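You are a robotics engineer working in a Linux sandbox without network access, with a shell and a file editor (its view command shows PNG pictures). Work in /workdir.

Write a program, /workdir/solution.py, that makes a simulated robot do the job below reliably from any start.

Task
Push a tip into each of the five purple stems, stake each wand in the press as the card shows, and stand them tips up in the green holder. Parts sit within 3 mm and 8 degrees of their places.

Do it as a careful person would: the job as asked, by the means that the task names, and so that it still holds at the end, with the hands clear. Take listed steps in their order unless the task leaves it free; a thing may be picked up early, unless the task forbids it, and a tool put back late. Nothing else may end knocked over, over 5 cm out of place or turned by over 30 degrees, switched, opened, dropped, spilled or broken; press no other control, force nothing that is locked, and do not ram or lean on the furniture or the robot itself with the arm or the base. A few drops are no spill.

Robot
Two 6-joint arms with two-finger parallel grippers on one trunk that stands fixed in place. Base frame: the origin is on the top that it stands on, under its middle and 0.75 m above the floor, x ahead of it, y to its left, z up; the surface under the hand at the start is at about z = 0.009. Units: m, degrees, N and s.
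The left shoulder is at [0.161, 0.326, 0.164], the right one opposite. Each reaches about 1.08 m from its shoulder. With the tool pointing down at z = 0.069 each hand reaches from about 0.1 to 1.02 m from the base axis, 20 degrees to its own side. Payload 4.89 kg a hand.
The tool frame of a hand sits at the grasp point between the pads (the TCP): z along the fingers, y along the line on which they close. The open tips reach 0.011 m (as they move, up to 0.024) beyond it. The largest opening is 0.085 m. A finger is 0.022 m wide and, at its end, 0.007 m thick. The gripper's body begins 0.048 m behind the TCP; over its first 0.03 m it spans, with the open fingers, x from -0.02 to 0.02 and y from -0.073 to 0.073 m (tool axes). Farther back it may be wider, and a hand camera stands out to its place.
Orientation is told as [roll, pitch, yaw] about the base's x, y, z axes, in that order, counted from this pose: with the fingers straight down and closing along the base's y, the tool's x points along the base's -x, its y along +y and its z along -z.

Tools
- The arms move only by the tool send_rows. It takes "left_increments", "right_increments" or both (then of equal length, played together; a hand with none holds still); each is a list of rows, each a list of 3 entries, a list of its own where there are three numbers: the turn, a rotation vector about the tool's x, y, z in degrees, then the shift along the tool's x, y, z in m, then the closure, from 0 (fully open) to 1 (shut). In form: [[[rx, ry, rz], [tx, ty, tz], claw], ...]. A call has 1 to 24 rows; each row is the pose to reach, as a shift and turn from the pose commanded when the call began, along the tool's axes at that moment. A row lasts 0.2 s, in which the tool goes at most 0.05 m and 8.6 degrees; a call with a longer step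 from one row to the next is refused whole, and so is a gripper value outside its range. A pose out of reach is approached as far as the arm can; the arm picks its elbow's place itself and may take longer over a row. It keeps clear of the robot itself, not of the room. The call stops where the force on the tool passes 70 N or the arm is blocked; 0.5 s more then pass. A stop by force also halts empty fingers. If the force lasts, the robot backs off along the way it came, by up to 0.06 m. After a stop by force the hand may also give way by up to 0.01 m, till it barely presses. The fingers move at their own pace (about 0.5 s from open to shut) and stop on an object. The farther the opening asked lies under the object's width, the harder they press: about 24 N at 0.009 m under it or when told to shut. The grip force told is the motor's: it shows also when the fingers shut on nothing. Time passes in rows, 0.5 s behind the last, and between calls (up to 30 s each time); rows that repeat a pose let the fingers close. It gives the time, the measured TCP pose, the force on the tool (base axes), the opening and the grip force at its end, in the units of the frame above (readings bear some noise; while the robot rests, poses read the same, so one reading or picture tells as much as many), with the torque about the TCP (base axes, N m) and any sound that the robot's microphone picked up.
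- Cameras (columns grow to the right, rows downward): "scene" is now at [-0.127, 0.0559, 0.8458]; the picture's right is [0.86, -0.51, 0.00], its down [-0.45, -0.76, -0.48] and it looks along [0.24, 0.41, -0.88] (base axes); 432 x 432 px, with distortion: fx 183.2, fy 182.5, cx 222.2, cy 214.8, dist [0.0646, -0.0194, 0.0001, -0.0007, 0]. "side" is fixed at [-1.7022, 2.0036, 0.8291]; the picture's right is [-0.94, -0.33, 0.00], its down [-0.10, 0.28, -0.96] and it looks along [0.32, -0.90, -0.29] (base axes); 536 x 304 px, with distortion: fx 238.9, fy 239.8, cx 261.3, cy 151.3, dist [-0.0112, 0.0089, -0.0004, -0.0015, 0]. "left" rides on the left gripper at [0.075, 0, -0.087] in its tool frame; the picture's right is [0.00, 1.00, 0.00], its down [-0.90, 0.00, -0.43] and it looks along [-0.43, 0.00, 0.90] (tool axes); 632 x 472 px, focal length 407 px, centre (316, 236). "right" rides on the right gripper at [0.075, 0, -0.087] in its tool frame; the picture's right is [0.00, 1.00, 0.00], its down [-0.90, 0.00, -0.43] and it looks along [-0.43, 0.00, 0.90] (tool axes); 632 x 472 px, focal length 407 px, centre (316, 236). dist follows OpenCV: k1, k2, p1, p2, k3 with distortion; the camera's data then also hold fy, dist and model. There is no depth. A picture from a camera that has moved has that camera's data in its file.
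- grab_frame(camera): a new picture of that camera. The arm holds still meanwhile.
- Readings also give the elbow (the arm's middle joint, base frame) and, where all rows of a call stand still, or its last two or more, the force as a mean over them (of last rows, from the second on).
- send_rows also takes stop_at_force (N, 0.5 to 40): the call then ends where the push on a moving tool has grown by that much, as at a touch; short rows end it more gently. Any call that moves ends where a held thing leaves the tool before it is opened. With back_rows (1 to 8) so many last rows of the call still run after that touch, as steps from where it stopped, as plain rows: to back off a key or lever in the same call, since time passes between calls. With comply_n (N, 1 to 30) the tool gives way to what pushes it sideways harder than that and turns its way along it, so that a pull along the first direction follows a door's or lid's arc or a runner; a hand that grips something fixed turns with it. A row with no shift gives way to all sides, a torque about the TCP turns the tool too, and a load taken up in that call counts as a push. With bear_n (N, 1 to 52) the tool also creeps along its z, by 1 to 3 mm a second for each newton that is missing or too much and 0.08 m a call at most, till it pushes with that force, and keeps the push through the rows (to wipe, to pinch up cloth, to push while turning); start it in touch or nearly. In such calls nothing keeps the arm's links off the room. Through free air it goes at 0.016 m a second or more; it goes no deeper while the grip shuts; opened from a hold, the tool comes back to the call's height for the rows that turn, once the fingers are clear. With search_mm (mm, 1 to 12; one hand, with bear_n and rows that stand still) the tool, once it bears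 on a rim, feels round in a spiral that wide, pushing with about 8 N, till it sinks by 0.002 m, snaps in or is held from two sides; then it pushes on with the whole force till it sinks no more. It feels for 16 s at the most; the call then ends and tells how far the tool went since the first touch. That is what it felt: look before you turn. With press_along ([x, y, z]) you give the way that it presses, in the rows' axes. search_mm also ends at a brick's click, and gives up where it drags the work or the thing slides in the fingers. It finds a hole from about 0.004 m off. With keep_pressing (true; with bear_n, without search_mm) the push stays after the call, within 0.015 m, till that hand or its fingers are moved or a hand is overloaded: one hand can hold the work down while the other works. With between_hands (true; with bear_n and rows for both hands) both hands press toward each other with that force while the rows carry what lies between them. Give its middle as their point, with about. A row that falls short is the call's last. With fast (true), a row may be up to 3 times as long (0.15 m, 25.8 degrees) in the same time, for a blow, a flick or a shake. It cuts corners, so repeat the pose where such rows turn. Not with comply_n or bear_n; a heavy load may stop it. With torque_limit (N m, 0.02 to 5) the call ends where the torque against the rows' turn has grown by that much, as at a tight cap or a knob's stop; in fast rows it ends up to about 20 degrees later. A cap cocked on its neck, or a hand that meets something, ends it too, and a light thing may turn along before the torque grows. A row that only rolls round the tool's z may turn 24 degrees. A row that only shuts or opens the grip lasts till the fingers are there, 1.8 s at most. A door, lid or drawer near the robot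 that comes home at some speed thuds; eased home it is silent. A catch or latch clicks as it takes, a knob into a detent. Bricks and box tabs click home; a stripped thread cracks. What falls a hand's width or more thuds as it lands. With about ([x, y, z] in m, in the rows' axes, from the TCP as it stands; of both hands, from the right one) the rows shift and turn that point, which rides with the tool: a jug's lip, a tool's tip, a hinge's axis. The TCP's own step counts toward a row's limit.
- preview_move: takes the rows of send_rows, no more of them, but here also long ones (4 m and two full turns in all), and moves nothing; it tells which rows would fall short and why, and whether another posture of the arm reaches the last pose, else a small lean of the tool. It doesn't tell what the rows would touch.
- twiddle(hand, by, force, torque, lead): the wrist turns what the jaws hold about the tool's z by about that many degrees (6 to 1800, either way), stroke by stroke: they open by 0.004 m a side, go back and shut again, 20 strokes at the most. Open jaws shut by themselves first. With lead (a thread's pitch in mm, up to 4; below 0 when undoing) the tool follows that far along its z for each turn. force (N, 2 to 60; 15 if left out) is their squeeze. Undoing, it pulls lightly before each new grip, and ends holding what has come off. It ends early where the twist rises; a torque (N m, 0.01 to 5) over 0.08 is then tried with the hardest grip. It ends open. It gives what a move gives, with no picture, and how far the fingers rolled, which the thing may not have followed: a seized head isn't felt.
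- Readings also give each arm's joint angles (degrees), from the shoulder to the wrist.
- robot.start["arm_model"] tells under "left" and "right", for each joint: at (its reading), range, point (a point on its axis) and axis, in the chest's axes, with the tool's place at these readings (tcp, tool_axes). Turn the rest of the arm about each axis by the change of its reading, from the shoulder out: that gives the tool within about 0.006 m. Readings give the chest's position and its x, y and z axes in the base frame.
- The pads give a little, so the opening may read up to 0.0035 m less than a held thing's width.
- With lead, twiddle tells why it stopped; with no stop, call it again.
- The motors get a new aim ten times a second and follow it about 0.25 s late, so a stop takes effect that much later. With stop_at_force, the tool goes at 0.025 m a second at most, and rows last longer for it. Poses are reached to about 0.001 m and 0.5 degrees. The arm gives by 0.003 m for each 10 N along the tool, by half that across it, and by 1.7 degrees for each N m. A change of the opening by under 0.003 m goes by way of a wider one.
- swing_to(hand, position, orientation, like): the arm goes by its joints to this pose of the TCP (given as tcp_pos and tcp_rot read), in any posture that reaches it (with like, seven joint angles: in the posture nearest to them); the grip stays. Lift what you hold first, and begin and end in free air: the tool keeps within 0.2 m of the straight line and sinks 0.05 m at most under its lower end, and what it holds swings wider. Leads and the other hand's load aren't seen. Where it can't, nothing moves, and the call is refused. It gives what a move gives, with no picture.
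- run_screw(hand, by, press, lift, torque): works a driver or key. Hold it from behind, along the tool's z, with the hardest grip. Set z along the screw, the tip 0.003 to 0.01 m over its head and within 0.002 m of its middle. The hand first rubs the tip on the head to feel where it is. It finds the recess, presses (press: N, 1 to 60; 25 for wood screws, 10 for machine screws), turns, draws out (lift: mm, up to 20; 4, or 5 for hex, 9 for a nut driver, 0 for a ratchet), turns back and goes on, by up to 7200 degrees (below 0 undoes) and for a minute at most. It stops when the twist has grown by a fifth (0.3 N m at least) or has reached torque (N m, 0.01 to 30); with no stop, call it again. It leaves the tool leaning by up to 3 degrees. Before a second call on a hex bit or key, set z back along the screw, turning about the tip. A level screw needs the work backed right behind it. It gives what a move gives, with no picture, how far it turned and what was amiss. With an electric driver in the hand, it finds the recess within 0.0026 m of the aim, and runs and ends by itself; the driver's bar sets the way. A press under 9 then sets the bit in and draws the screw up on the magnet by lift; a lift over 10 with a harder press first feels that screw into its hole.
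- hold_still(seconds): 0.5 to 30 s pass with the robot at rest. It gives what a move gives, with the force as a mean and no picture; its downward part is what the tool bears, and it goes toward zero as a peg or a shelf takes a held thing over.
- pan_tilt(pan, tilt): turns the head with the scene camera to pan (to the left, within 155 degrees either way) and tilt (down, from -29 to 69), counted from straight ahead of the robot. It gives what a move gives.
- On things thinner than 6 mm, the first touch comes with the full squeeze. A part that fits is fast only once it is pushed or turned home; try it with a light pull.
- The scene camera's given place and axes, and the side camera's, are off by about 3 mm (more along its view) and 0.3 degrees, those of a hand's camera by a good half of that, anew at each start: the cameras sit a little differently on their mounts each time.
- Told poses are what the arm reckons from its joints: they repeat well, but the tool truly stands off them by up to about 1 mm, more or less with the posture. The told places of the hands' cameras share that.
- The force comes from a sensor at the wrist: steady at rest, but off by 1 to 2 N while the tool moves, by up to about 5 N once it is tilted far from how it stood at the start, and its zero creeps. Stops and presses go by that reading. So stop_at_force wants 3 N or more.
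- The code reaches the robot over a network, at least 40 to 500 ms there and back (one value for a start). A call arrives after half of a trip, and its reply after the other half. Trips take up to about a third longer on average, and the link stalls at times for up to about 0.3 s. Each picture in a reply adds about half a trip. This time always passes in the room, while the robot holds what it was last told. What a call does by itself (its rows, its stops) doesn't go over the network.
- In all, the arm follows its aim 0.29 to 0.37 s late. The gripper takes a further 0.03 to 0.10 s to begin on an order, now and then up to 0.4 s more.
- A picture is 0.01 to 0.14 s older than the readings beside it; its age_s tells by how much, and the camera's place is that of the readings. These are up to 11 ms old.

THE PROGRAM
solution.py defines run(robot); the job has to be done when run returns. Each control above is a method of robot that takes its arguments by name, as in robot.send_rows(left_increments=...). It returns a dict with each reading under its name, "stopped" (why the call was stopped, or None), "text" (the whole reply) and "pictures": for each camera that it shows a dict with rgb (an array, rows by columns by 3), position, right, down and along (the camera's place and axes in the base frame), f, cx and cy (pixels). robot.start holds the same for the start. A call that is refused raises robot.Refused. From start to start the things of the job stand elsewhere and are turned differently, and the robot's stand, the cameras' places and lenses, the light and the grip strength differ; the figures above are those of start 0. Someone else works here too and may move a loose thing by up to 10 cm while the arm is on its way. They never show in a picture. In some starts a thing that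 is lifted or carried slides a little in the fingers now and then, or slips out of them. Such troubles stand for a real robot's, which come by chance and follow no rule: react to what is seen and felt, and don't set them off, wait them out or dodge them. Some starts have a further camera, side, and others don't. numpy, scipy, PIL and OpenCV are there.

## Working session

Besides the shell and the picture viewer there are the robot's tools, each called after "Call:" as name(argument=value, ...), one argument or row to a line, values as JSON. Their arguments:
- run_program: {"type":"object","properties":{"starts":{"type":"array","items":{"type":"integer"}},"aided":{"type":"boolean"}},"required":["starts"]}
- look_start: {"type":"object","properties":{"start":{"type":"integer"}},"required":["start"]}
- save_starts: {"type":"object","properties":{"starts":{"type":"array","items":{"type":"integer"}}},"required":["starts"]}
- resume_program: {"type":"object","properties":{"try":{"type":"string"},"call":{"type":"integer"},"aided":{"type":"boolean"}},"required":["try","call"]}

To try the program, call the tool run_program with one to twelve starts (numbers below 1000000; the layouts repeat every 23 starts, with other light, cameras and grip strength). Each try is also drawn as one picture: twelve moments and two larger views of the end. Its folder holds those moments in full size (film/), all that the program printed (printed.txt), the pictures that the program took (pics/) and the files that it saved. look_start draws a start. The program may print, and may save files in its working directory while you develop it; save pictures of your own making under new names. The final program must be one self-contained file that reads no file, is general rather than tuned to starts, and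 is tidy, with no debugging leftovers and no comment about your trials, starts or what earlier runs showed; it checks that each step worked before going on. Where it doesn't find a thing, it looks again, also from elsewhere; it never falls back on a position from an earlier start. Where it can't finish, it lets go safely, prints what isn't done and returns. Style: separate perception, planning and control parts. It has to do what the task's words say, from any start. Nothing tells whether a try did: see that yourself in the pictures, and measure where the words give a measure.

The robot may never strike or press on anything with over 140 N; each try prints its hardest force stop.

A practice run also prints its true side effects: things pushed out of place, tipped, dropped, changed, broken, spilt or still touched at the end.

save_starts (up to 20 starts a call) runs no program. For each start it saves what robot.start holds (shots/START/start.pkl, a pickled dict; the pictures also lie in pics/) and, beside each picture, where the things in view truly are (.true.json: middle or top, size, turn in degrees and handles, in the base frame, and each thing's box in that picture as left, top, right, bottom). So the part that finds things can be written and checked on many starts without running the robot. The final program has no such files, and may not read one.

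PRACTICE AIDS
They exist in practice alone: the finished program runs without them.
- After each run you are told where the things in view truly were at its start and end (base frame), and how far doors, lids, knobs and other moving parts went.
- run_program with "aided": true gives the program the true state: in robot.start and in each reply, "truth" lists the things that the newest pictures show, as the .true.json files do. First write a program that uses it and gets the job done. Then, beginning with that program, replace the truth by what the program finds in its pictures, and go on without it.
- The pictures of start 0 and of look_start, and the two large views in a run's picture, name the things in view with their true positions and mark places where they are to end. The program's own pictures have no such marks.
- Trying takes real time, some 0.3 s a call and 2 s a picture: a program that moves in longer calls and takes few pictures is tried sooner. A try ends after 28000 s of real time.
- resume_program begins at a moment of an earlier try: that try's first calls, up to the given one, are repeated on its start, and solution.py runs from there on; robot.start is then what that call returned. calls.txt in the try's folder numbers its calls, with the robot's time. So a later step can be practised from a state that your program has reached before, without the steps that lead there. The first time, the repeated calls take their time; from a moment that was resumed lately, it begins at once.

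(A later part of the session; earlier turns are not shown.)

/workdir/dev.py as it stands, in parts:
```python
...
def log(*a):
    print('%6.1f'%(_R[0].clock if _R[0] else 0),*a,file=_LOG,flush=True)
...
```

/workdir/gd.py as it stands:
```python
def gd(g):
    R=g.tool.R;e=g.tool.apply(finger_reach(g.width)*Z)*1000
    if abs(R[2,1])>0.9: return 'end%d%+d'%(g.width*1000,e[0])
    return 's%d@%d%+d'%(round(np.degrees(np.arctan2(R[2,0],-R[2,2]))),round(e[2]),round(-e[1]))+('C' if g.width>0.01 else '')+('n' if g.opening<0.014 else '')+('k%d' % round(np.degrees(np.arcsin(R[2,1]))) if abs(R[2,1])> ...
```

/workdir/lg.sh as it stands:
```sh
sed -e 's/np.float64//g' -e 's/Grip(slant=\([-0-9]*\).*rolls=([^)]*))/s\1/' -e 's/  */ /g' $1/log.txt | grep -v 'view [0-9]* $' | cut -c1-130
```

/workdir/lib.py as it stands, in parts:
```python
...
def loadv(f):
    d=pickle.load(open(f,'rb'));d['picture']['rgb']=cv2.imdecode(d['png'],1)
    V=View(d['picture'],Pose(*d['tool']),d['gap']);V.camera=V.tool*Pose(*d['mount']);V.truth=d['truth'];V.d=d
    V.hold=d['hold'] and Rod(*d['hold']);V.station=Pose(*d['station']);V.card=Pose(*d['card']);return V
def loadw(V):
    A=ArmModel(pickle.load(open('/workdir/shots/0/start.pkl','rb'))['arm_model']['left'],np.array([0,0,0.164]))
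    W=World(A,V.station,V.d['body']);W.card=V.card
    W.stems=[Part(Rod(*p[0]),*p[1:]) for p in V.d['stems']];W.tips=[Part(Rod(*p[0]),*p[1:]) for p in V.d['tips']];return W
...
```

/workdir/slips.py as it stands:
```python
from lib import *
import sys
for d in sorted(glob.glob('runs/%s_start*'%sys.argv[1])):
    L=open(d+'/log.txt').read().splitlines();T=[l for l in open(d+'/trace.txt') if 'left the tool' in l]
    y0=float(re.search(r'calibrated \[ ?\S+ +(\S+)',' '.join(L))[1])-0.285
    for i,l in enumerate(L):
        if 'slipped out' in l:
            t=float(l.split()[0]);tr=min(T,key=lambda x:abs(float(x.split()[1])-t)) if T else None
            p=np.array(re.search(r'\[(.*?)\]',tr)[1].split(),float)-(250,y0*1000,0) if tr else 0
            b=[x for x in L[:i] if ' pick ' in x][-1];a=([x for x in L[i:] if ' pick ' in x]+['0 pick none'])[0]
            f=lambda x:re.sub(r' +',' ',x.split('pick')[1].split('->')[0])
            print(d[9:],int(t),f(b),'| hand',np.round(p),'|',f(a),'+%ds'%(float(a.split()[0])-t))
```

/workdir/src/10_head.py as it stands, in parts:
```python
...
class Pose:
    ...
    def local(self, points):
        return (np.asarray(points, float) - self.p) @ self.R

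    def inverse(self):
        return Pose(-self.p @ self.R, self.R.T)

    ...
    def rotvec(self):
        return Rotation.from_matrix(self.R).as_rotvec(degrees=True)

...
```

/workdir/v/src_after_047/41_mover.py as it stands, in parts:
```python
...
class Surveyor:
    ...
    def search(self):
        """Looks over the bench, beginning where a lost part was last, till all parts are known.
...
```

```bash
cd /workdir; cat src/30_kin.py
```

```text
# ======================================================================
# Planning
# ======================================================================

HOVER = 0.045  # how far above a part the hand stops to look at it


class ArmModel:
    """Kinematics of one arm, elbow up and wrist down. Joint angles are in radians."""

    LOW = np.radians([-165, -85, 12, -55, 18, -172])
    HIGH = np.radians([165, 95, 157.5, 262, 162, 172])

    def __init__(self, model, chest):
        point = np.array(model["point"]) + chest
        tcp = np.array(model["tcp"]) + chest
        hinge = np.array(model["axis"][1])

        def in_plane(v):
            return norm(v - (v @ hinge) * hinge)

        self.base = point[0]
        self.shoulder_offset = abs((point[1] - point[0]) @ hinge)
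        self.wrist_offset = abs((point[5] - point[0]) @ hinge)
        self.upper = in_plane(point[3] - point[1])
        self.fore = in_plane(point[4] - point[3])
        self.wrist = abs((tcp - point[5]) @ np.array(model["axis"][5]))
        self.tool = abs((tcp - point[5]) @ np.array(model["axis"][6]))

    def _chain(self, q):
        out = np.array([np.cos(q[0]), np.sin(q[0]), 0.0])
        left = np.array([-out[1], out[0], 0.0])
        elbow = self.base + self.upper * (np.sin(q[1]) * out + np.cos(q[1]) * Z)
        wrist = elbow + self.fore * (np.sin(q[1] + q[2]) * out + np.cos(q[1] + q[2]) * Z)
        dip = q[1] + q[2] - q[3]
        link = np.cos(dip) * out - np.sin(dip) * Z
        centre = wrist - self.wrist_offset * left + self.wrist * link
        z = -np.sin(q[4]) * (np.sin(dip) * out + np.cos(dip) * Z) - np.cos(q[4]) * left
        x = np.sin(q[5]) * np.cross(z, link) - np.cos(q[5]) * link
        return left, elbow, wrist, centre, Pose(centre + self.tool * z, np.c_[x, np.cross(z, x), z])

    def pose(self, q):
        return self._chain(q)[-1]

    def joints(self, pose):
        """The joint angles that give the pose, or None."""
        z = pose.R[:, 2]
        centre = pose.p - self.tool * z - self.base
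        radius = norm(centre[:2])
        if radius < self.wrist_offset + 0.02:
            return None
        pan = np.arctan2(centre[1], centre[0]) + np.arcsin(self.wrist_offset / radius)
        out = np.array([np.cos(pan), np.sin(pan), 0.0])
        dip = (np.arctan2(-z @ out, -z[2]) + np.pi) % (2 * np.pi) - np.pi
        link = np.cos(dip) * out - np.sin(dip) * Z
        far, high = (centre - self.wrist * link) @ out, centre[2] - self.wrist * link[2]
        cosine = (far ** 2 + high ** 2 - self.upper ** 2 - self.fore ** 2) / (2 * self.upper * self.fore)
        if abs(cosine) > 1:
            return None
        elbow = np.arccos(cosine)
        lift = np.arctan2(far, high) - np.arctan2(self.fore * np.sin(elbow), self.upper + self.fore * cosine)
        bend = np.arccos(np.clip(z[0] * out[1] - z[1] * out[0], -1, 1))
        roll = np.arctan2(-pose.R[:, 1] @ link, -pose.R[:, 0] @ link)
        q = np.array([pan, lift, elbow, lift + elbow - dip, bend, roll])
        return q if np.all((q > self.LOW) & (q < self.HIGH)) else None

    def links(self, q):
        """Capsules (start, end, radius) from the arm's foot to its flange."""
        left, elbow, wrist, centre, pose = self._chain(q)
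        side = -self.shoulder_offset * left
        bend = wrist - self.wrist_offset * left
        return [(self.base * [1, 1, 0], self.base - 0.09 * Z, 0.074),
                (self.base, self.base + 1.03 * side, 0.062),
                (self.base + side, elbow + side, 0.050),
                (elbow + 1.1 * side, elbow, 0.058),
                (elbow, wrist, 0.042),
                (wrist + 0.01 * left, bend, 0.045),
                (bend + 0.2 * (bend - centre), centre, 0.045),
                (centre - 0.02 * pose.R[:, 2], centre + 0.07 * pose.R[:, 2], 0.043)]


@functools.lru_cache(256)
def finger_points(gap):
    """Points over both fingers, in the tool's frame."""
    end, inner = finger_reach(gap), gap / 2
    depths = np.r_[np.arange(0, 0.02, 0.0025), np.linspace(0.02, PAD_LEN, 5)]
    one = np.r_[lattice(np.linspace(-PAD_HALF, PAD_HALF, 7), [inner, inner + PAD_THICK], end - depths),
                lattice(np.linspace(-0.007, 0.007, 4), [inner + 0.013], end - 0.006 - depths)]
    return np.r_[one, one * [1, -1, 1]]


@functools.lru_cache(256)
def body_spheres(gap):
    """Spheres (x, y, z, radius) over the finger linkage, the body and the camera, in the tool's frame."""
    end, inner = finger_reach(gap), gap / 2
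    knuckle = (0.056 + 0.11 * gap, -0.067 - 0.28 * gap)
    outer_link = np.linspace((inner + 0.025, end - 0.050), knuckle, 7)
    inner_link = np.linspace((inner + 0.008, end - 0.044), (0.013, -0.077), 7)
    spheres = []
    for link in (outer_link, inner_link):
        for k, (y, z) in enumerate(link):
            half = 0.008 if k < 2 else 0.013
            spheres += [(x, side * y, z, 0.009) for x in (-half, 0, half) for side in (-1, 1)]
    spheres += [(0, y, -0.068, 0.022) for y in (-0.018, 0, 0.018)]
    spheres += [(0.022 * heading(a)[0], 0.022 * heading(a)[1], -0.112, 0.019) for a in range(0, 360, 45)]
    spheres += [(0, 0, z, 0.040) for z in (-0.13, -0.15)]
    spheres += [(-0.046, y, z, 0.016) for y in (-0.008, 0.008) for z in (-0.092, -0.113)]
    spheres += [(0.082, y, -0.099, 0.021) for y in (-0.012, 0.012)] + [(0.052, 0, -0.113, 0.014)]
    return np.array(spheres)


def capsule_spheres(capsules):
    return np.concatenate([np.c_[np.linspace(a, b, n), np.full(n, r)]
                           for a, b, r in capsules for n in [2 + int(norm(b - a) / r)]])


class Capsules:
    def __init__(self, capsules):
        self.starts, self.ends, self.radii = (np.array(part, float) for part in zip(*capsules))

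    def distance(self, points):
        middle = points.mean(0)
        rough = segment_distance(middle[None], self.starts, self.ends)[0] - self.radii
        near = rough <= max(norm(points - middle).max() + 0.05, rough.min())
        return (segment_distance(points, self.starts[near], self.ends[near]) - self.radii[near]).min(1)


def part_capsules(rod, length):
    """Capsules round a tip, a stem or a wand, told apart by their length."""
    if length == TIP_LEN:
        return [(rod.at(HEAD_R), rod.at(length - HEAD_R), HEAD_R)]
    return [(rod.at(0.005), rod.at(CAP_LEN - 0.005), CAP_R + 0.001), (rod.at(CAP_LEN), rod.at(length - 0.002), SHAFT_R)]


class Obstacles:
    """The station, the card, the loose parts and the rest of the robot, as a distance field."""

    def __init__(self, station, card, capsules=()):
        self.station = station
        boxes = press_boxes() + ROOM_BOXES
        for y in RACK_Y.values():
            boxes.append((*RACK_X, y - RACK_HALF, y + RACK_HALF, 0, RACK_TOP))
            boxes.append((RACK_X[0] - 0.024, RACK_X[1] + 0.024, y - 0.012, y + 0.012, 0, 0.002))
            boxes.append((RACK_X[0] - 0.018, RACK_X[1] + 0.018, y - 0.005, y + 0.005, 0, 0.005))
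        self.boxes = np.array(boxes, float)
        self.capsules = Capsules(press_tubes(station) + list(capsules))
        self.card_face = card * Pose(np.zeros(3), turn(Y, angle_between(Z, (CARD_RISE[0], 0, CARD_RISE[1]))))
        self.card_box = np.array([[-0.002, 0.06, -CARD_HALF - 0.005, CARD_HALF + 0.005, 0, norm(CARD_RISE) + 0.004]])

    def distance(self, points):
        local = self.station.local(points)
        middle = local.mean(0)
        rough = box_distance(middle[None], self.boxes)[0]
        near = rough <= max(norm(local - middle).max() + 0.05, rough.min())
        return np.minimum.reduce([box_distance(local, self.boxes[near]).min(1), self.capsules.distance(points),
                                  box_distance(self.card_face.local(points), self.card_box)[:, 0]])


class Planner:
    """Judges poses and finds ways for one arm among given obstacles."""

    BODY_MARGIN, ARM_MARGIN, SHOULDER_MARGIN = 0.003, 0.012, 0.026

    def __init__(self, arm, obstacles, gap, load=(), caution=0.0):
        self.arm, self.obstacles, self.guard = arm, obstacles, self.SHOULDER_MARGIN + caution
        self.fingers, self.body = finger_points(gap), body_spheres(gap)
        self.load = capsule_spheres(load) if load else None

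    def rooms(self, pose):
        """The least room round the fingers, and round the rest of hand and arm; below zero where it can't be."""
        q = self.arm.joints(pose)
        if q is None:
            return -1.0, -1.0
        body, radii = pose.apply(self.body[:, :3]), self.body[:, 3]
        room = (self.obstacles.distance(body) - radii).min() - self.BODY_MARGIN
        if room < -0.004:
            return room, room
        fingers, links = pose.apply(self.fingers), self.arm.links(q)
        limb = capsule_spheres(links[3:])
        return self.obstacles.distance(fingers).min(), min(
            room,
            (self.obstacles.distance(limb[:, :3]) - limb[:, 3]).min() - self.ARM_MARGIN,
            (Capsules(links[3:5]).distance(body) - radii).min() - self.ARM_MARGIN,
            (Capsules(links[:3]).distance(body) - radii).min() - self.guard,
            Capsules(links[:3]).distance(fingers).min() - self.guard)

    def load_room(self, pose):
        if self.load is None:
            return np.inf
        return (self.obstacles.distance(pose.apply(self.load[:, :3])) - self.load[:, 3]).min()

    def clearance(self, pose):
        return min(*self.rooms(pose), self.load_room(pose))

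    def fitting(self, poses):
        """Those of the poses in which the corners of the pads are free; a quick first test."""
        corners = self.fingers[np.abs(self.fingers[:, 0]) == PAD_HALF][::13]
        rooms = self.obstacles.distance(np.concatenate([pose.apply(corners) for pose in poses])) if poses else []
        return list(itertools.compress(poses, np.reshape(rooms, (-1, len(corners))).min(1) > 0.001))

    def strain(self, pose):
        """Zero in a comfortable posture, about one for each joint at its limit."""
        q = self.arm.joints(pose)
        slack = np.degrees(np.minimum(q - self.arm.LOW, self.arm.HIGH - q))
        return float((np.clip(1 - slack / [20, 15, 8, 15, 25, 12], 0, 1) ** 2).sum())

    def cost(self, pose, way=Z):
        """How awkward it is to come to the pose from this direction; infinite where that can't be done."""
        rooms, strain = np.full(2, np.inf), 0.0
        for share in (0, 1, 0.25, 0.6):
            stop = raised(pose, share * HOVER, way)
            rooms = np.minimum(rooms, self.rooms(stop))
            if rooms.min() < 0.001:
                return np.inf
            strain = max(strain, self.strain(stop))
        return 1.5 * (np.clip(1 - rooms / (0.005, 0.008), 0, 1) ** 2).sum() + strain

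    def approach(self, pose, aslant):
        """The cost of coming to the pose and the direction for it: from above, or else aslant where that is allowed."""
        cost, back = self.cost(pose), -pose.R[:, 2]
        if cost < np.inf or not aslant or min(self.rooms(pose)) < 0.001:
            return cost, Z
        return min(((self.cost(pose, way) + 0.5, way) for way in (back, back + Z, back * (1, 1, 0.3))), key=lambda pair: pair[0])

    def travel(self, start, goal):
        """The cost of the joints' way between two poses."""
        q0, q1 = self.arm.joints(start), self.arm.joints(goal)
        return 0.0 if q0 is None else 0.1 * norm(q1 - q0)

    def lookouts(self, target, bearing, tilt, distance):
        """Free poses from which the camera sees the target from about this bearing and tilt, the nearest first."""
        changes = lattice(range(-45, 46, 15), (0, -10, 10, -20), (0, 0.04, 0.08))
        for swing, lean, back in changes[np.argsort(np.abs(changes) @ (1, 1.6, 450), kind="stable")]:
            pose = camera_pose(target, bearing + swing, tilt + lean, distance + back)
            if self.clearance(pose) > 0.012 and self.strain(pose) < 0.5:
                yield pose

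    def _free(self, poses, margin):
        """Whether the arm gets along the poses smoothly and with this much room."""
        if any(self.clearance(poses[k]) < margin for k in sorted(range(len(poses)), key=lambda k: k % 8)):
            return False
        joints = [self.arm.joints(pose) for pose in poses]
        return all(q is not None for q in joints) and np.degrees(np.abs(np.diff(joints, axis=0))).max() < 12

    def _swing(self, start, goal, margin):
        """Free poses from start to goal, turned as the joints would turn them, in a line or in an arc; or None."""
        q0, q1 = self.arm.joints(start), self.arm.joints(goal)
        shares = np.linspace(0, 1, 2 + int(max(norm(goal.p - start.p) / 0.008, np.degrees(np.abs(q1 - q0)).max() / 2.5)))
        arc = [self.arm.pose(q0 + share * (q1 - q0)) for share in shares]
        line = [Pose(start.p + share * (goal.p - start.p), pose.R) for share, pose in zip(shares, arc)]
        arc = [Pose(np.r_[a.p[:2], max(a.p[2], b.p[2])], a.R) for a, b in zip(arc, line)]
        return next((poses for poses in (line, arc) if self._free(poses, margin)), None)

    def _retreats(self, pose, margin):
        """Straight legs from the pose to where there is more room, the roomiest first."""
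        ways = [Z, -pose.R[:, 2]] + [unit(heading(angle) + rise * Z) for angle in range(0, 360, 45) for rise in (0.2, 1.5)]
        ends = sorted((pose.shifted(far * way) for way in ways for far in (0.03, 0.08)), key=self.clearance, reverse=True)
        legs = (straight_line(pose, end) for end in ends if self.clearance(end) > 0.004)
        return list(itertools.islice((leg for leg in legs if self._free(leg, margin)), 4))

    def _detour(self, outs, ins):
        """Legs out along one retreat and in along another, by way of poses picked by chance; or None."""
        chance = np.random.default_rng(0)
        trees = [[leg] for leg in outs], [[leg] for leg in ins]
        q0, q1 = (self.arm.joints(legs[0][-1]) for legs in (outs, ins))
        for tried in range(400):
            via = self.arm.pose(q0 + chance.random() * (q1 - q0) + chance.normal(0, 0.15 + tried / 1000, 6))
            if self.clearance(via) < 0.012:
                continue
            ways = []
            for tree in trees:
                for legs in sorted(tree, key=lambda legs: self.travel(legs[-1][-1], via))[:2]:
                    swing = self._swing(legs[-1][-1], via, 0.004)
                    if swing:
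                        tree.append(legs + [swing])
                        ways.append(tree[-1])
                        break
            if len(ways) == 2:
                return ways[0] + [leg[::-1] for leg in ways[1][::-1]]
        return None

    def way(self, start, goal):
        """Legs of poses from start to goal: up, across and down, no higher than needed. None if there is no way."""
        low, top = sorted((start.p[2], goal.p[2]))
        levels = [low] + [top + rise for rise in (0, 0.02, 0.04, 0.07, 0.10, 0.14, 0.19, 0.25)]
        tightest = {start: min(self.clearance(start) - 0.001, 0.0), goal: -0.001}

        @functools.lru_cache(None)
        def rising(pose, level, margin):
            leg = straight_line(pose, raised(pose, max(level - pose.p[2], 0)))
            return leg if self.clearance(leg[-1]) >= margin and self._free(leg, tightest[pose]) else None

        for margin, level in itertools.product((0.009, 0.004), levels):
            up, down = rising(start, level, margin), rising(goal, level, margin)
            swing = up and down and self._swing(up[-1], down[-1], margin)
            if swing:
                return [up, swing, down[::-1]]
        outs, ins = (self._retreats(pose, tightest[pose]) for pose in (start, goal))
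        return self._detour(outs, ins) if outs and ins else None


def raised(pose, rise, way=Z):
    """The pose so far above this one, or off it in another direction, that a part between the fingers stays between them."""
    return pose.shifted(rise * unit(way - (way @ pose.R[:, 1]) * pose.R[:, 1]))


def carried(pose, rod, goal, hinge=None):
    """Where the pose gets to if it goes along with the rod to the goal, turned only about the hinge if there is one."""
    twist = np.cross(rod.axis, goal.axis)
    twist = twist if hinge is None else (twist @ hinge) * hinge
    axes = turn(twist, np.degrees(np.arctan2(norm(twist), rod.axis @ goal.axis)))
    return Pose(goal.foot + axes @ (pose.p - rod.foot), axes @ pose.R)


def probes(radius):
    """Level offsets at which to try a hole: none at first, then two rings."""
    return [np.zeros(3)] + [size * radius * heading(angle + 30 * size) for size in (1, 2) for angle in range(0, 360, 60)]


def camera_pose(target, bearing, tilt, distance):
    """The tool's pose when its camera faces the target from this bearing, so far tilted from the vertical."""
    cos, sin = heading(tilt)[:2]
    along, right = -sin * heading(bearing) - cos * Z, np.cross(heading(bearing), Z)
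    axes = np.c_[right, np.cross(along, right), along] @ CAMERA_MOUNT.R.T
    return Pose(target - distance * along - axes @ CAMERA_MOUNT.p, axes)
```

```bash
cd /workdir; cat > tp.py <<'E'
import glob,re,sys
for d in sorted(glob.glob('runs/0[345]*_start*')):
    try: L=open(d+'/log.txt').read().splitlines()
    except: continue
    L=[re.sub(r' +',' ',l.replace('np.float64','')) for l in L if ' view ' not in l and ' aim ' not in l]
    for i,l in enumerate(L):
        m=re.search(r'pick \[(.*?)\] \[(.*?)\] (\S+) -> (\S+.*)',l)
        if not m: continue
        p=[float(x) for x in m[1].split()];a=[float(x) for x in m[2].split()]
        if abs(a[2])<0.5 and (p[2]<0.006 or 0.011<p[2]<0.0145 or 0.021<p[2]<0.0245):
            nxt=[x.split(None,1)[1][:48] for x in L[i+1:i+4]]
            if any('refit' in x for x in nxt[:1]): continue
            nxt=[x for x in nxt if x.startswith(('met','gap','PRINT'))]
            print(d[5:].replace('start',''),l.split()[0],[round(x*1000) for x in p],m[3],'|',' | '.join(re.sub(r'PRINT Setback: the ','',x)[:24] for x in nxt))
E
python3 tp.py | cut -c1-150 | tail -75
```

```text
050_56 1917.6 [-131, 176, 2] end5+0 | met [ 0.2 0.3 -2. ] [-0. | gap 0.0056 [0.09 0.27 2.
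050_56 2091.7 [-130, 181, 2] s-90@24+5k-64 | met [-0.1 -0.4 -1.8] [-1 | gap 0.0056 [-0.15 0.29 2
050_56 2234.9 [-131, 170, 2] end5+0 | met [ 0. -0.1 -2.1] [-1. | fingers didn't get the p
050_57 820.4 [66, 333, 2] s-90@15+1k35 | met [ 0.4 -0.1 -2. ] [0. | gap 0.0058 [ 0.37 -0.15 
050_57 1198.8 [-130, 82, 2] s90@7+4k62 | met [ 0.4 -0.5 -2.3] [0. | gap 0.0058 [-0.37 -0.31 
050_57 1350.4 [-144, 97, 2] s92@7+3k-63 | met [ 0.3 -0.1 -2.2] [1. | gap 0.0051 [ 0.17 -0.32 
050_57 1490.8 [-151, 96, 2] end5-4 | met [-0.3 -0.3 -2.4] [1. | fingers didn't get the p
050_57 1583.7 [-147, 56, 2] end5+0 | fingers didn't get the p
050_57 1680.6 [-149, 53, 2] s90@23+4k63 | fingers didn't get the p
050_57 1765.0 [-195, 84, 2] s91@8+3k57 | gap 0.0051 [-0.46 -0.51 
050_57 1904.0 [-162, 65, 2] end5+0 | met [-0. -0.9 -2. ] [0.7 | gap 0.0058 [-0.05 -0.36 
050_57 2074.6 [-179, 52, 2] s-90@24+5k-64 | met [ 0.3 -1. -1.8] [0.7 | gap 0.0058 [ 0.46 -1. 1.
050_57 2235.0 [-158, 77, 2] s-90@9+3k-62 | gap 0.0077 [ 0.05 -0.01 
050_57 3259.5 [-163, 87, 2] end5+0 | met [-0.2 0. -2.1] [ 0.6 | gap 0.0058 [ 0.37 -0.48 
050_57 3431.6 [-157, 76, 2] s90@7+4k63 | fingers didn't get the p
050_57 3513.5 [-186, 67, 2] s-90@7+1n | met [-0.2 -0.2 3.1] [0.3 | fingers met something on
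050_57 3573.3 [-202, 77, 2] end5+0 | gap 0.0051 [-0.27 0.29 0
050_57 3738.1 [-159, 73, 2] s90@7+4k-64 | met [-0. 0.6 -2.2] [0.3  | gap 0.0029 [-0.23 0.46 0
050_57 3903.3 [-160, 82, 2] end5+0 | met [-0.2 -0.1 -2.1] [ 0 | gap 0.0058 [-0.28 0.19 0
050_57 4044.8 [-171, 62, 2] end5+0 | met [-0.1 -0.3 -2. ] [ 0 | gap 0.0058 [-0.73 -0.02 
050_57 4220.7 [-165, 53, 2] end5+0 | met [-0.8 0.4 -2.4] [ 0. | gap 0.0058 [-0.3 0.6 1.7
050_58 554.2 [40, 310, 3] end28-9 | met [-0.2 -0.1 -2.5] [0. | fingers didn't get the p
050_58 606.0 [-36, 316, 3] s-90@4+1Ck10 | gap 0.0056 [ 0.38 0.49 -
050_58 682.1 [-124, 305, 3] s-65@19-3 | met [-0.2 0.1 -1.4] [-0. | fingers didn't get the p
050_58 716.3 [-124, 304, 3] s90@20+1 | met [-0. 0.1 -1.3] [0.7  | gap 0.0052 [ 0.16 0.16 -
050_58 761.5 [19, 308, 3] end28+9 | met [ 0.2 0.3 -2.6] [ 1. | gap 0.028 [ 0.22 0.07 -1
050_58 825.9 [-130, 282, 3] s90@20+1 | met [-0.1 0.1 -1.5] [ 0. | fingers didn't get the p
050_58 868.8 [-130, 282, 3] s-65@19-3 | met [ 0.1 0.4 -1.3] [0.2 | fingers didn't get the p
050_58 905.4 [-131, 282, 3] s75@19-1 | met [ 0.2 0.1 -1.4] [0.7 | fingers didn't get the p
050_58 949.0 [-131, 281, 3] s-45@19-6 | met [-0.1 0.4 -1.5] [-0. | fingers didn't get the p
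050_58 985.2 [-40, 312, 3] s90@9+2n | met [ 0.1 -0.3 -1.3] [ 0 | gap 0.0024 [0.01 0.24 1.
050_58 1038.6 [-33, 310, 3] s-90@14+1Ck30 | met [ 0.6 0.2 -2.1] [1.8 | gap 0.0056 [ 0.72 0.15 -
050_58 1096.7 [-123, 288, 3] s90@20+1 | met [ 0.1 0.2 -1.5] [0.3 | fingers didn't get the p
050_58 1133.0 [-132, 287, 3] s-65@19-3 | met [ 0.5 0.1 -1.4] [-0. | fingers didn't get the p
050_58 1166.8 [-125, 282, 3] s-75@19-1 | met [-0.1 -0.3 -1.2] [0. | fingers didn't get the p
050_58 1200.1 [-125, 282, 3] s-45@19-6 | met [ 0.6 -0.3 -1.5] [-0 | fingers didn't get the p
050_58 1248.3 [-125, 281, 3] s-75@19-1 | met [ 0.3 0.3 -1.4] [0.4 | fingers didn't get the p
050_58 1289.2 [-125, 281, 3] s-45@19-6 | met [-0.1 -0. -1.3] [-1. | fingers didn't get the p
050_58 1326.0 [-98, 259, 3] s90@20+1 | met [ 0.1 0.1 -1.4] [0.4 | fingers didn't get the p
050_58 1368.3 [-97, 262, 3] s-75@19-1 | met [-0.1 -0.3 -1.5] [-0 | gap 0.0052 [-0.15 -0.07 
050_58 1545.7 [69, 314, 3] end28+9 | met [ 0.4 -0.5 -2.5] [ 1 | gap 0.0164 [-0.27 2.91 -
050_58 1596.0 [78, 315, 3] end28+9 | met [ 0.2 0.1 -2.5] [0.8 | gap 0.0164 [-0.28 2.48 -
050_58 1670.8 [109, 305, 3] end28-9 | gap 0.028 [-0.15 -0.56 -
050_58 1720.6 [-132, 315, 3] s75@19-1 | met [ 0.2 0.1 -1.6] [1.9 | gap 0.0052 [ 0.14 0.37 -
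050_62 474.1 [50, 384, 23] s90@20+1 | met [-0. 0.1 -1.2] [-0.2 | fingers didn't get the p
050_62 658.6 [53, 383, 23] s-65@19-3 | met [-0.3 -0.6 -0.9] [-0 | fingers didn't get the p
050_62 1260.6 [76, 314, 3] end27-5 | gap 0.0281 [ 0.59 -0.13 
050_62 1312.9 [-122, 306, 3] s90@20+1 | met [ 0.5 -0.4 -1.2] [0. | fingers didn't get the p
050_62 1352.8 [-123, 306, 3] s-65@19-3 | met [-0.2 -0.3 -1.3] [ 2 | fingers didn't get the p
050_62 1402.5 [-122, 306, 3] s65@19-3 | met [-0.2 0. -1.4] [1.2  | fingers didn't get the p
050_62 1446.5 [-121, 304, 3] s-45@19-6 | met [-0.2 0.6 -1.3] [2.  | fingers didn't get the p
050_62 1517.3 [76, 314, 3] end27-9 | met [-0. 0.2 -2.3] [-0.3 | fingers didn't get the p
050_62 3934.0 [78, 395, 3] s-90@1+2n | met [ 2.3 0.1 -1.3] [-1. | gap 0.005 [ 2.62 -0.15 -
050_62 4075.2 [-147, 252, 3] s90@20+1 | met [-0.4 -0.1 -1.3] [-1 | fingers didn't get the p
050_62 4131.5 [-147, 248, 3] s-65@19-3 | met [-0.2 0.1 -1.3] [0.  | fingers didn't get the p
050_62 4169.0 [-146, 247, 3] s55@19-5 | met [-0.2 0.8 -1.2] [1.4 | fingers didn't get the p
050_62 4212.5 [-140, 250, 3] s90@20+1 | met [-0.1 0.6 -1.2] [-1. | fingers didn't get the p
050_62 4251.7 [-140, 253, 3] s-65@19-3 | met [ 0.4 0.5 -1.2] [0.  | fingers didn't get the p
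050_62 4301.9 [-160, 266, 3] s90@20+1n | met [-0.1 0.3 -1.2] [-1. | fingers didn't get the p
050_62 4350.0 [-133, 258, 3] s90@20+1 | met [-0. 0.5 -1.1] [-1.6 | gap 0.0063 [-0.3 0.59 2. | part slipped out of the 
050_62 4394.5 [-132, 259, 3] s-45@19-6 | met [ 0. -0. -1.4] [-0.2 | fingers didn't get the p
050_62 4434.2 [-131, 263, 3] s45@19-6 | met [ 0.3 0.5 -1.2] [0.1 | fingers didn't get the p
050_62 4474.6 [-109, 259, 3] end27+0 | met [ 0.1 -0.1 -2.4] [-0 | gap 0.0281 [-0.09 -0.14 
050_62 4531.4 [-148, 233, 3] s85@20+1 | met [-0.1 -0.2 -1.3] [-1 | fingers didn't get the p
050_62 4590.9 [-150, 227, 3] s-75@19-1 | met [-0.1 0.1 -1.3] [0.2 | fingers didn't get the p
050_62 4628.7 [-149, 226, 3] s45@19-6 | met [ 0.2 0.5 -1.2] [1.1 | fingers didn't get the p
050_62 4673.5 [-147, 225, 3] s-45@19-6 | met [ 0.6 -0.1 -1.5] [0. | gap 0.0053 [ 0.25 -0.05 
050_62 4724.3 [152, 331, 3] end27-9 | gap 0.0281 [ 0.16 0.11 -
050_62 4785.2 [-172, 248, 3] s90@20+1 | met [-0.4 -0.2 -1.1] [0. | fingers didn't get the p
050_62 4832.8 [-150, 233, 3] s-45@19-6 | met [ 0.1 0.2 -1.4] [0.6 | fingers didn't get the p
050_62 4870.0 [-171, 243, 3] s90@20+1 | met [ 0.5 -0.1 -1.2] [-0 | fingers didn't get the p
050_62 4906.0 [-174, 242, 3] s90@20+1 | met [ 0.4 0.3 -1.4] [-0. | fingers didn't get the p
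050_62 4942.6 [-170, 243, 3] s90@20+1 | met [ 0.4 0.6 -1.2] [-0. | fingers didn't get the p
050_62 4980.7 [-170, 243, 3] s90@20+1 | met [-0. 0.1 -1.2] [-0.5 | fingers didn't get the p
050_62 5028.9 [-171, 243, 3] s90@20+1 | met [-0.3 0.2 -1.2] [-0. | gap 0.0053 [-0.41 0.1 -0
```

```bash
cd /workdir; for r in 03 04; do for k in 0 1 2 3 4 5 6 7 8 9; do python3 slips.py $r$k 2>/dev/null; done; done | grep -E '0.355|0.354|0.356' | cut -c1-150; for r in 03 04; do for k in 0 1 2 3 4 5 6 7 8 9; do python3 slips.py $r$k 2>/dev/null; done; done | wc -l; ls -d runs/0[34]* | wc -l
```

```text
start7 283  [0.102 0.355 0.014] [0. 0. 1.] s0@13+0  | hand [102. 285. 122.] |  [0.144 0.355 0.014] [0. 0. 1.] s0@13+0  +21s
start22 315  [0.06 0.355 0.014] [0. 0. 1.] s0@13+0  | hand [ 60. 286. 122.] |  [0.102 0.355 0.014] [0. 0. 1.] s0@13+0  +21s
start32 63  [-0.07 0.354 0.009] [-1. 0.02 0. ] s-45@36-1  | hand [-77. 327. 108.] |  [0.198 0.36 0. ] [0. 0. 1.] s0@36+0  +14s
start32 425  [0.06 0.355 0.014] [0. 0. 1.] s0@13+0  | hand [ 60. 354.  81.] |  [0.06 0.355 0.014] [0. 0. 1.] s0@13+0  +15s
19
63
```

```bash
cd /workdir; for s in 47 49 57 58 62; do echo == $s; ./lg.sh runs/050_start$s | grep -vE ' aim | line |ends|refit|stem\?|count|tip\?|fishing' | grep -B3 -E 'STOP stopped' | grep -v 'left the tool' | cut -c1-135 | head -22; done
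```

```text
== 47
 934.6 PRINT Setback: no grip reaches a part.
 972.1 pick [-0.001 0.309 0.023] [ 0.06 -1. 0. ] s-159@13-5k-40 -> None -2.87
1023.8 gap 0.014 [-0.32 0.57 -1.81] 5.2
--
2945.7 PRINT Setback: the fingers didn't get the part.
3722.3 pick [0. 0.31 0.023] [ 0.11 -0.99 0. ] s118@3+8k36 -> None -3.51
3772.5 gap 0.0074 [ 0.82 -0.23 -1.64] 4.7
3773.6 PRINT Setback: the part slipped out of the fingers.
3788.8 pick [0.015 0.31 0.023] [-0.48 -0.88 0. ] s129@5+9k51 -> None -3.32
3838.3 gap 0.0121 [-0.91 -0.59 -1.37] 6.3
3839.4 PRINT Setback: the part slipped out of the fingers.
3871.0 pick [0.018 0.303 0.023] [-0.63 -0.78 0. ] s90@23+5k-50 -> None -3.12
3919.3 gap 0.0343 [-0.11 -0.15 -3.49] 13.4
3921.1 STOP stopped in row 6 (left hand): the force on the tool passed its limit at 70 N (the readings are from after the stop); t
3921.1 PRINT Setback: the arm was blocked.
4335.2 pick [0.019 0.303 0.023] [-0.68 -0.74 0. ] s87@23+5k-49 -> None -2.99
4385.8 gap 0.0343 [ 0.43 -0.65 -3.48] 12.7
4387.4 STOP stopped in row 6 (left hand): the force on the tool passed its limit at 70 N (the readings are from after the stop); t
4387.4 PRINT Setback: the arm was blocked.
4480.2 pick [0.019 0.302 0.023] [-0.71 -0.7 0. ] s88@22+5k-48 -> None -2.95
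4530.7 gap 0.0351 [ 0.03 -0.61 -3.63] 11.6
4532.4 PRINT Setback: the part slipped out of the fingers.
== 49
 667.8 pick [0.002 0.416 0.002] [-0.45 -0.89 0. ] s90@22+3k51 -> None -1.68
 708.8 met [-0.2 -0. -1.6] [-0.5 0.3 0.8]
 729.2 gap 0.0056 [-0.13 -0.11 0.5 ] 25.2
--
1980.4 pick [-0.03 0.335 0.002] [-0.99 -0.12 0. ] s-90@24+4k-63 -> None -1.89
2026.2 met [-0.2 0.3 -2. ] [-1.1 -1. 0.2]
2043.3 gap 0.0303 [-2.76 0.59 1.2 ] 5.1
--
2387.9 pick [-0.129 0.223 0.002] [-0.02 1. 0. ] s87@23+4k-64 -> None -1.68
2432.9 met [-0.1 0.1 -2.1] [-1.9 -1.5 -0.2]
2455.7 gap 0.0052 [0. 0.67 1.62] 30.3
2458.4 PRINT Setback: the part slipped out of the fingers.
2477.2 pick [-0.042 0.334 0.01 ] [-0.91 -0.25 -0.32] s-124@11+4k-52 -> None -2.73
2538.8 gap 0.003 [ 2.22 -2.95 0.64] 28.6
2540.4 PRINT Setback: the part slipped out of the fingers.
2592.1 pick [-0.139 0.242 0.002] [0.84 0.54 0. ] s91@24+4k-59 -> None -1.75
2653.5 gap 0.0056 [0.45 0.53 0.96] 31.9
--
3353.9 PRINT Setback: no grip reaches a part.
3408.4 pick [-0.162 0.259 0.002] [0.49 0.87 0. ] end5+0 -> None -1.93
3488.8 gap 0.0056 [-0.4 -0.01 1.69] 8.0
== 57
 226.5 PRINT Setback: the part slipped out of the fingers.
 260.9 pick [-0.025 0.272 0.03 ] [-0.06 0.97 -0.22] end21+5 -> [-0.145 0.1 0.01 ] 2.06
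 285.0 gap 0.0208 [ 0.04 -0.43 0.11] 37.7
--
2498.4 PRINT Setback: the part slipped out of the fingers.
2517.0 pick [-0.028 -0.274 0.029] [ 0.32 -0.92 -0.22] end21-5 -> [-0.167 0.053 0.01 ] 1.76
2530.3 gap 0.0211 [-0.74 0.21 0.55] 37.9
--
3045.1 gap 0.0176 [-0.03 0.46 0.55] 38.0
3080.3 pick [-0.147 0.153 0.009] [-0.87 0.5 0. ] end21+0 -> [-0.167 0.053 0.01 ] 1.82
3100.2 gap 0.0208 [-0.12 -0.17 -0.09] 37.8
--
4220.7 pick [-0.165 0.053 0.002] [0.49 0.87 0. ] end5+0 -> None -1.99
4263.7 met [-0.8 0.4 -2.4] [ 0.7 -0.1 0.7]
4300.4 gap 0.0058 [-0.3 0.6 1.78] 5.9
== 58
 985.2 pick [-0.04 0.312 0.003] [-0.63 0.78 0. ] s90@9+2n -> [-0.122 0.307 0.004] 1.95
1002.1 met [ 0.1 -0.3 -1.3] [ 0.8 0.8 -0.1]
1005.6 gap 0.0024 [0.01 0.24 1.78] 28.0
--
1545.7 pick [0.069 0.314 0.003] [ 0.93 -0.36 0. ] end28+9 -> [-0.122 0.307 0.004] 3.54
1563.8 met [ 0.4 -0.5 -2.5] [ 1.1 2. -0.5]
1572.7 gap 0.0164 [-0.27 2.91 -0.69] 11.3
--
1596.0 pick [0.078 0.315 0.003] [ 0.93 -0.36 0. ] end28+9 -> [-0.122 0.307 0.004] 3.79
1622.1 met [ 0.2 0.1 -2.5] [0.8 2.2 1. ]
1631.1 gap 0.0164 [-0.28 2.48 -0.99] 10.7
== 62
4692.1 gap 0.0053 [ 0.25 -0.05 -0.25] 30.0
4700.8 view 1630 TRUE held off [-0.8 1.5 0.1] tilt 0/0
4707.2 view 1634 TRUE held off [-1.1 1.5 0.4] tilt 0/0
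```

```bash
cd /workdir; ./lg.sh runs/050_start58 | grep -vE ' aim | line |ends|count|tip\?|stop |strike|down ' | awk '$1>1720' | cut -c1-125 | head -70; cat t_plan.py lib.py | head -90
```

```text
1720.6 stem? [0.2599 0.7513 0.0191] [0.91 0.43 0. ] 0.36 [ 0.3 0.2 -0.2]
1720.6 stem? [0.2577 0.7561 0.029 ] [ 1. -0.05 0. ] 0.3 [0.2 0.2 0.1]
1720.6 stem? [0.2265 0.7546 0.0104] [0. 0. 1.] 1.0 [0.8 0.8 0.1]
1720.6 stem? [0.2761 0.7532 0.01 ] [0. 0. 1.] 0.16 [ 0. 0.1 -0.6]
1720.6 stem? [0.2621 0.7526 0.0191] [0.91 0.42 0. ] 0.39 [ 0.3 0.2 -0.2]
1720.6 stem? [0.2617 0.7598 0.019 ] [ 0.98 -0.22 0. ] 0.28 [ 0.3 0.1 -0.1]
1720.6 stem? [0.2545 0.7491 0.0356] [ 0.81 0.37 -0.46] 0.54 [ 0.5 -0.2 0.4]
1720.6 stem? [0.2679 0.7554 0.0105] [0. 0. 1.] 1.0 [0.9 0.7 0. ]
1720.6 pick [-0.132 0.315 0.003] [ 0.44 -0.9 0. ] s75@19-1 -> [0.144 0.286 0.06 ] 4.14
1736.0 met [ 0.2 0.1 -1.6] [1.9 1. 0.1]
1738.7 gap 0.0052 [ 0.14 0.37 -0.64] 31.1
1747.2 view 759 TRUE held off [-0.3 1.2 -0.6] tilt 3/0
1747.2 refit [ 0.67 -1.47 0. ] [0.84 1. 1. ] 31
1751.5 view 762 TRUE held off [-0.3 0.9 -0. ] tilt 3/0
1770.3 home True [ 0.07 0.13 -1.02] [-1.5 5.5 4.6] heard: snap
1773.5 pick [0.102 0.284 0.011] [0. 0. 1.] s70@21+7C -> [-0.053 0.015 0.054] 1.14
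1778.4 refit [-0.83 -0.36 0. ] [0.94 0.88 1. ] 49
1783.6 gap 0.018 [ 0.15 0.22 -0.69] 34.1
1787.5 DROP wand [0.102 0.284 0.081]
1787.5 PRINT Setback: the part slipped out of the fingers.
1814.6 stem? [0.3939 0.7554 0.0105] [0. 0. 1.] 0.99 [0.6 0.8 0.8]
1814.6 stem? [0.3521 0.7548 0.0105] [0. 0. 1.] 0.99 [0.8 0.9 0.8]
1814.6 stem? [0.2267 0.7546 0.0303] [-0.5 0.1 -0.86] 0 [ 0.2 -0.2 -0.2]
1814.6 stem? [0.226 0.7548 0.0105] [0. 0. 1.] 0.94 [0.7 0.7 0.6]
1814.6 stem? [0.3096 0.7553 0.0105] [0. 0. 1.] 1.0 [0.7 0.8 0.7]
1814.6 stem? [0.2678 0.7554 0.0105] [0. 0. 1.] 0.95 [0.7 0.7 0.7]
1814.6 pick [0.102 0.285 0.011] [0. 0. 1.] s70@21+7C -> [-0.053 0.015 0.054] 1.31
1823.6 refit [ 0.07 -0.86 0. ] [0.98 0.94 1. ] 46
1828.7 gap 0.0176 [ 0.25 -0.15 -0. ] 33.6
1837.7 view 801 TRUE held off [-0.1 0. 0.4] tilt 92/92
1837.7 held 0.58 0.58 [0. 0. 0.] 0.0
1837.7 shift press [-0.86 -0.02 0. ] 1.0
1840.3 view 803 TRUE held off [0.3 0.1 0.4] tilt 92/92
1840.3 held 0.61 0.61 [0. 0. 0.] 0.0
1861.9 refit [-0.13 2.73 0. ] [0.88 0.82 1. ] 109
1861.9 pick [-0.051 0.018 0.046] [ 1. -0.05 0. ] s60@20+4C -> [-0.024 -0.285 0.012] 1.06
1865.2 refit [-0.12 -0.03 0. ] [0.84 0.74 1. ] 102
1870.0 gap 0.0184 [ 0.09 -0.14 0.02] 33.7
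1881.8 view 828 TRUE held off [ 0.9 0.4 -0.1] tilt 1/0
1881.8 held 0.62 0.62 [0. 0. 0.] 0.0
1881.8 shift green [0. 0. 0.] 0.0
1890.2 refit [-0.05 0.23 -0. ] [0.97 1. 1. ] 34
1890.2 pick [0.06 0.286 0.011] [0. 0. 1.] s70@21+7C -> [-0.053 0.015 0.054] 1.2
1898.6 refit [ 0.02 -0.82 0. ] [0.93 0.81 1. ] 46
1903.5 gap 0.0184 [-0.14 0.24 0.11] 33.7
1913.0 view 843 TRUE held off [0.9 0. 0.4] tilt 92/92
1913.0 held 0.56 0.56 [0. 0. 0.] 0.0
1913.0 shift press [-0.66 0.27 0. ] 0.94
1915.6 view 845 TRUE held off [0.3 0.4 0.4] tilt 92/92
1915.6 held 0.63 0.63 [0. 0. 0.] 0.0
1935.4 refit [-0.18 0.75 0. ] [0.91 0.82 1. ] 108
1935.4 pick [-0.051 0.016 0.046] [ 1. -0. 0.] s60@20+4C -> [ 0.018 -0.285 0.012] 0.97
1938.7 refit [-0.34 0.1 0. ] [0.88 0.85 1. ] 101
1943.5 gap 0.0184 [ 0.43 0.03 -0.38] 33.8
1955.0 view 868 TRUE held off [ 0.5 -0.2 -0. ] tilt 0/0
1955.0 held 0.59 0.59 [0. 0. 0.] 0.0
1955.0 shift green [-0.24 0.1 0. ] 0.74
1963.2 refit [-0.11 -0.16 -0. ] [1. 1. 1.] 35
1963.2 pick [0.018 0.286 0.011] [0. 0. 1.] s70@21+7C -> [-0.053 0.015 0.054] 1.2
1971.5 refit [ 0.28 -1.02 0. ] [0.93 0.81 1. ] 46
1976.5 gap 0.018 [-0.15 -0.02 -0.29] 33.5
1985.9 view 883 TRUE held off [-0.1 0.2 0.7] tilt 92/92
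1985.9 held 0.55 0.55 [0. 0. 0.] 0.0
1985.9 shift press [-0.32 -0.04 0. ] 1.0
1988.5 view 885 TRUE held off [0.1 0.3 0.7] tilt 92/92
1988.5 held 0.56 0.56 [0. 0. 0.] 0.0
2006.4 refit [-0.28 -0.92 0. ] [0.89 0.88 1. ] 109
2006.4 pick [-0.051 0.014 0.046] [1. 0.01 0. ] s60@20+4C -> [ 0.06 -0.285 0.012] 0.97
2009.5 refit [-0.48 -0.17 0. ] [0.91 0.85 1. ] 101
2014.3 gap 0.0184 [ 0.37 -0.33 -0.28] 33.6
from lib import *
import sys
A=ArmModel(pickle.load(open('shots/0/start.pkl','rb'))['arm_model']['left'],np.array([0,0,0.164]))
BODY=pickle.load(open('runs/020_start4/v007.pkl','rb'))['body']
exec(open('gd.py').read())
def desc(W,t): return 'NONE' if t is None else '%s/c%.1f/h%d'%(gd(t.grip),t.cost,round((W.station.local(t.target.foot)[0]+0.024)/0.042))
FAIL=[]
class Sim:
    def __init__(s,W): s.W=W;s.cur=Pose(np.array([0.35,0.6,0.3]),TOOL_DOWN);s.out=[]
    def do(s,p,t):
        W=s.W;s.out.append(('FREE ' if t and t.grip.frees else '')+desc(W,t))
        if t is None: return
        P=Planner(A,W.obstacles(),t.grip.opening)
        if not P.way(s.cur,raised(t.pick,HOVER)): s.out.append('NOWAY1');FAIL.append((P,s.cur,raised(t.pick,HOVER)))
        P=Planner(A,W.obstacles(p),t.grip.width,part_capsules(p.rod.moved(t.pick.inverse()),p.length))
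        if not P.way(raised(t.pick,0.03),raised(t.place,0.03)): s.out.append('NOWAY2');FAIL.append((P,raised(t.pick,0.03),raised(t.place,0.03)))
        s.cur=raised(t.place,HOVER);p.rod=Rod(t.target.foot-0.001*Z,t.target.axis)
def sim(W,rest=True):
    S=Sim(W);do=S.do;out=S.out;W.tips=[Part(h,TIP_LEN) for h in W.holes('black')]
    def seat(p,c): p.rod=min(W.holes(c),key=lambda h:norm(h.foot-p.rod.foot))
    t0=time.time()
    for _ in range(9):
        loose=[p for p in W.stems if not W.stands_in(p,'yellow')]
        if not loose: break
        p,t=W.plan_racking(S.cur,loose);do(p,t)
        if t and t.grip.frees: continue
        if t: seat(p,'yellow')
        else: out.append('%s%s'%(W.station.local(p.rod.foot).round(3),p.rod.axis.round(2)));p.rod=W.free_holes('yellow',p)[0]
    out.append('%.0fs'%(time.time()-t0))
    if not rest: return ' '.join(out)
    t0=time.time();out.append('\n  tips');W.stems.sort(key=lambda p:p.rod.foot[0])
    for p,tip in list(zip(W.stems,W.tips)):
        do(tip,W.plan(S.cur,tip,W.tipping(p)));W.tips.remove(tip);p.length=WAND_LEN
    out.append('%.0fs\n  wands'%(time.time()-t0));t0=time.time()
    for p in W.stems[::-1]:
        t=W.plan(S.cur,p,W.laying())
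        if t is None:
            out.append('MOVE');do(p,W.plan(S.cur,p,W.standing(W.free_holes('yellow')[::-1])));seat(p,'yellow');t=W.plan(S.cur,p,W.laying())
        do(p,t);p.rod=W.groove();do(p,W.plan(S.cur,p,W.standing(W.free_holes('green',p))));seat(p,'green');out.append('|')
    return ' '.join(out)+' %.0fs'%(time.time()-t0)
def w2():
    s,c,st=pickle.load(open('w2.pkl','rb'));W=World(A,Pose(*s),BODY);W.card=Pose(*c);W.stems=[Part(Rod(*r),STEM_LEN) for r in st];return W
def empty(y):
    W=World(A,Pose(np.array([0.25,y,0]),np.eye(3)),BODY);W.card=W.station*level_pose((0.25,0.225,0,0));return W
def scatter(seed,y0=None,lying=0.4):
    g=np.random.default_rng(seed);y=g.choice([0.07,0.07,0.37,0.42,0.47,0.52]);W=empty(y0 or y)
    W.card=W.station*level_pose((0.25+g.uniform(-0.03,0.03),0.225+g.uniform(-0.015,0.01),0,g.uniform(-5,5)))
    while len(W.stems)<5:
        c=W.station.apply((g.uniform(-0.11,0.22),g.uniform(0.19,0.42),0));a=heading(g.uniform(0,360))
        r=Rod(c-0.027*a+CAP_R*Z,a) if g.random()<lying else Rod(c,Z)
        ob=W.obstacles();ob.boxes=ob.boxes[ob.boxes[:,5]>0];S=capsule_spheres(part_capsules(r,STEM_LEN))
        if min((ob.distance(S[:,:3]*(1,1,0)+z*Z)-0.009).min() for z in (0.001,0.02,0.04,0.06,0.08))>0.002 and norm((S[:,:3]-A.base)[:,:2]).min()>0.095 and W.station.local(r.at(0.01))[1]<0.415: W.stems.append(Part(r,STEM_LEN))
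    return W
if __name__=='__main__':
    for s in range(int(sys.argv[1]),int(sys.argv[2])):
        W=scatter(s);o=sim(W,False)
        if 'NO' in o or 'FREE' in o: print(s,W.station.p[1],o,flush=True)
import glob,re,pickle,time
exec(''.join(open(f).read() for f in sorted(glob.glob('/workdir/src/*.py'))))
def log(*a): pass
np.set_printoptions(precision=4,suppress=True,linewidth=170)
def loadviews(f):
    out={}
    for v in pickle.load(open(f,'rb')):
        V=View(v['picture'],Pose(*v['tool']),v['gap']);V.told=V.camera;V.camera=V.tool*CAMERA_MOUNT;V.truth=v.get('truth');out[v['name']]=V
    return out
def calib(V):
    vs=[V[k] for k in 'abcde'];S=sight_station(vs[:2])
    m,rack,sup=calibrate(vs,S*Pose(RACK_Y['yellow']*Y,np.eye(3)),2)
    V['g'].camera=V['g'].tool*m
    g,_=fit_fixture([V['g']],'green',rack*Pose(-0.57*Y,np.eye(3)),(0.006,0.001,0.0002,0.3),(20,10,4,2))
    y=unit((rack.p-g.p)*(1,1,0));rack=Pose(rack.p*(1,1,0),np.c_[np.cross(y,Z),y,Z])
    m,rack,sup=calibrate(vs,rack,0.02)
    for v in V.values(): v.camera=v.tool*m
    return m,rack
def loadv(f):
    d=pickle.load(open(f,'rb'));d['picture']['rgb']=cv2.imdecode(d['png'],1)
    V=View(d['picture'],Pose(*d['tool']),d['gap']);V.camera=V.tool*Pose(*d['mount']);V.truth=d['truth'];V.d=d
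    V.hold=d['hold'] and Rod(*d['hold']);V.station=Pose(*d['station']);V.card=Pose(*d['card']);return V
def loadw(V):
    A=ArmModel(pickle.load(open('/workdir/shots/0/start.pkl','rb'))['arm_model']['left'],np.array([0,0,0.164]))
    W=World(A,V.station,V.d['body']);W.card=V.card
    W.stems=[Part(Rod(*p[0]),*p[1:]) for p in V.d['stems']];W.tips=[Part(Rod(*p[0]),*p[1:]) for p in V.d['tips']];return W
exec(open('/workdir/gd.py').read())
```

```bash
cd /workdir; ./lg.sh runs/050_start58 | grep -E 'pick|PRINT|DROP|STOP' | awk '$1>2014' | cut -c1-125 | head -30; ls runs/050_start58/v*.pkl | tail -2
cat > x.py <<'E'
from t_plan import *
import os
f=sorted(glob.glob('runs/050_start58/v*.pkl'),key=lambda f:int(re.search(r'v(\d+)',f)[1]))[-1]
V=loadv(f);W=loadw(V)
for p in W.stems: print(W.station.local(p.rod.foot),p.rod.axis,p.length,p.staked,p.lost)
print((W.station.inverse()*W.card).p,(W.station.inverse()*W.card).rotvec())
E
python3 x.py; grep -i -A12 'end' runs/050_start58/*.txt | grep -i 'purple' | tail -5 | cut -c1-200
```

```text
2025.5 DROP wand [ 0.06 -0.285 0.123]
2025.5 PRINT Setback: the part slipped out of the fingers.
2041.3 pick [ 0.053 -0.368 0.018] [-0.09 0.99 0.08] s95@66+2n -> [-0.167 0.187 0.01 ] 4.5
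2075.8 DROP wand [-0.063 0.219 0.118]
2075.8 PRINT Setback: the part slipped out of the fingers.
2089.6 PRINT Setback: no grip reaches a part.
2127.9 pick [0.025 0.183 0.009] [ 0.54 -0.83 0.13] s-26@65-6nk14 -> None -2.01
2209.8 pick [-0.136 0.163 0.009] [0.06 1. 0. ] s-45@36-1 -> [ 0.06 -0.285 0.012] 0.74
2244.8 pick [-0.024 0.284 0.011] [0. 0. 1.] s70@21+7C -> [-0.053 0.015 0.054] 1.28
2294.2 pick [-0.051 0.017 0.046] [ 1. -0.03 0. ] s55@15+1C -> [ 0.102 -0.285 0.015] 1.54
2334.1 PRINT Not done: of five stems, 0 lack a tip, 1 aren't staked and 1 don't stand in the green holder.
runs/050_start58/v993.pkl
runs/050_start58/v995.pkl
[ 0.0179 -0.2852  0.011 ] [0. 0. 1.] 0.076 True False
[ 0.1022 -0.2846  0.011 ] [0. 0. 1.] 0.076 True False
[0.1444 0.285  0.0118] [0. 0. 1.] 0.076 False False
[ 0.0602 -0.2834  0.011 ] [0. 0. 1.] 0.076 True False
[-0.0241 -0.2848  0.011 ] [0. 0. 1.] 0.076 True False
[0.254  0.2232 0.    ] [ 0.   0.  -0.5]
```

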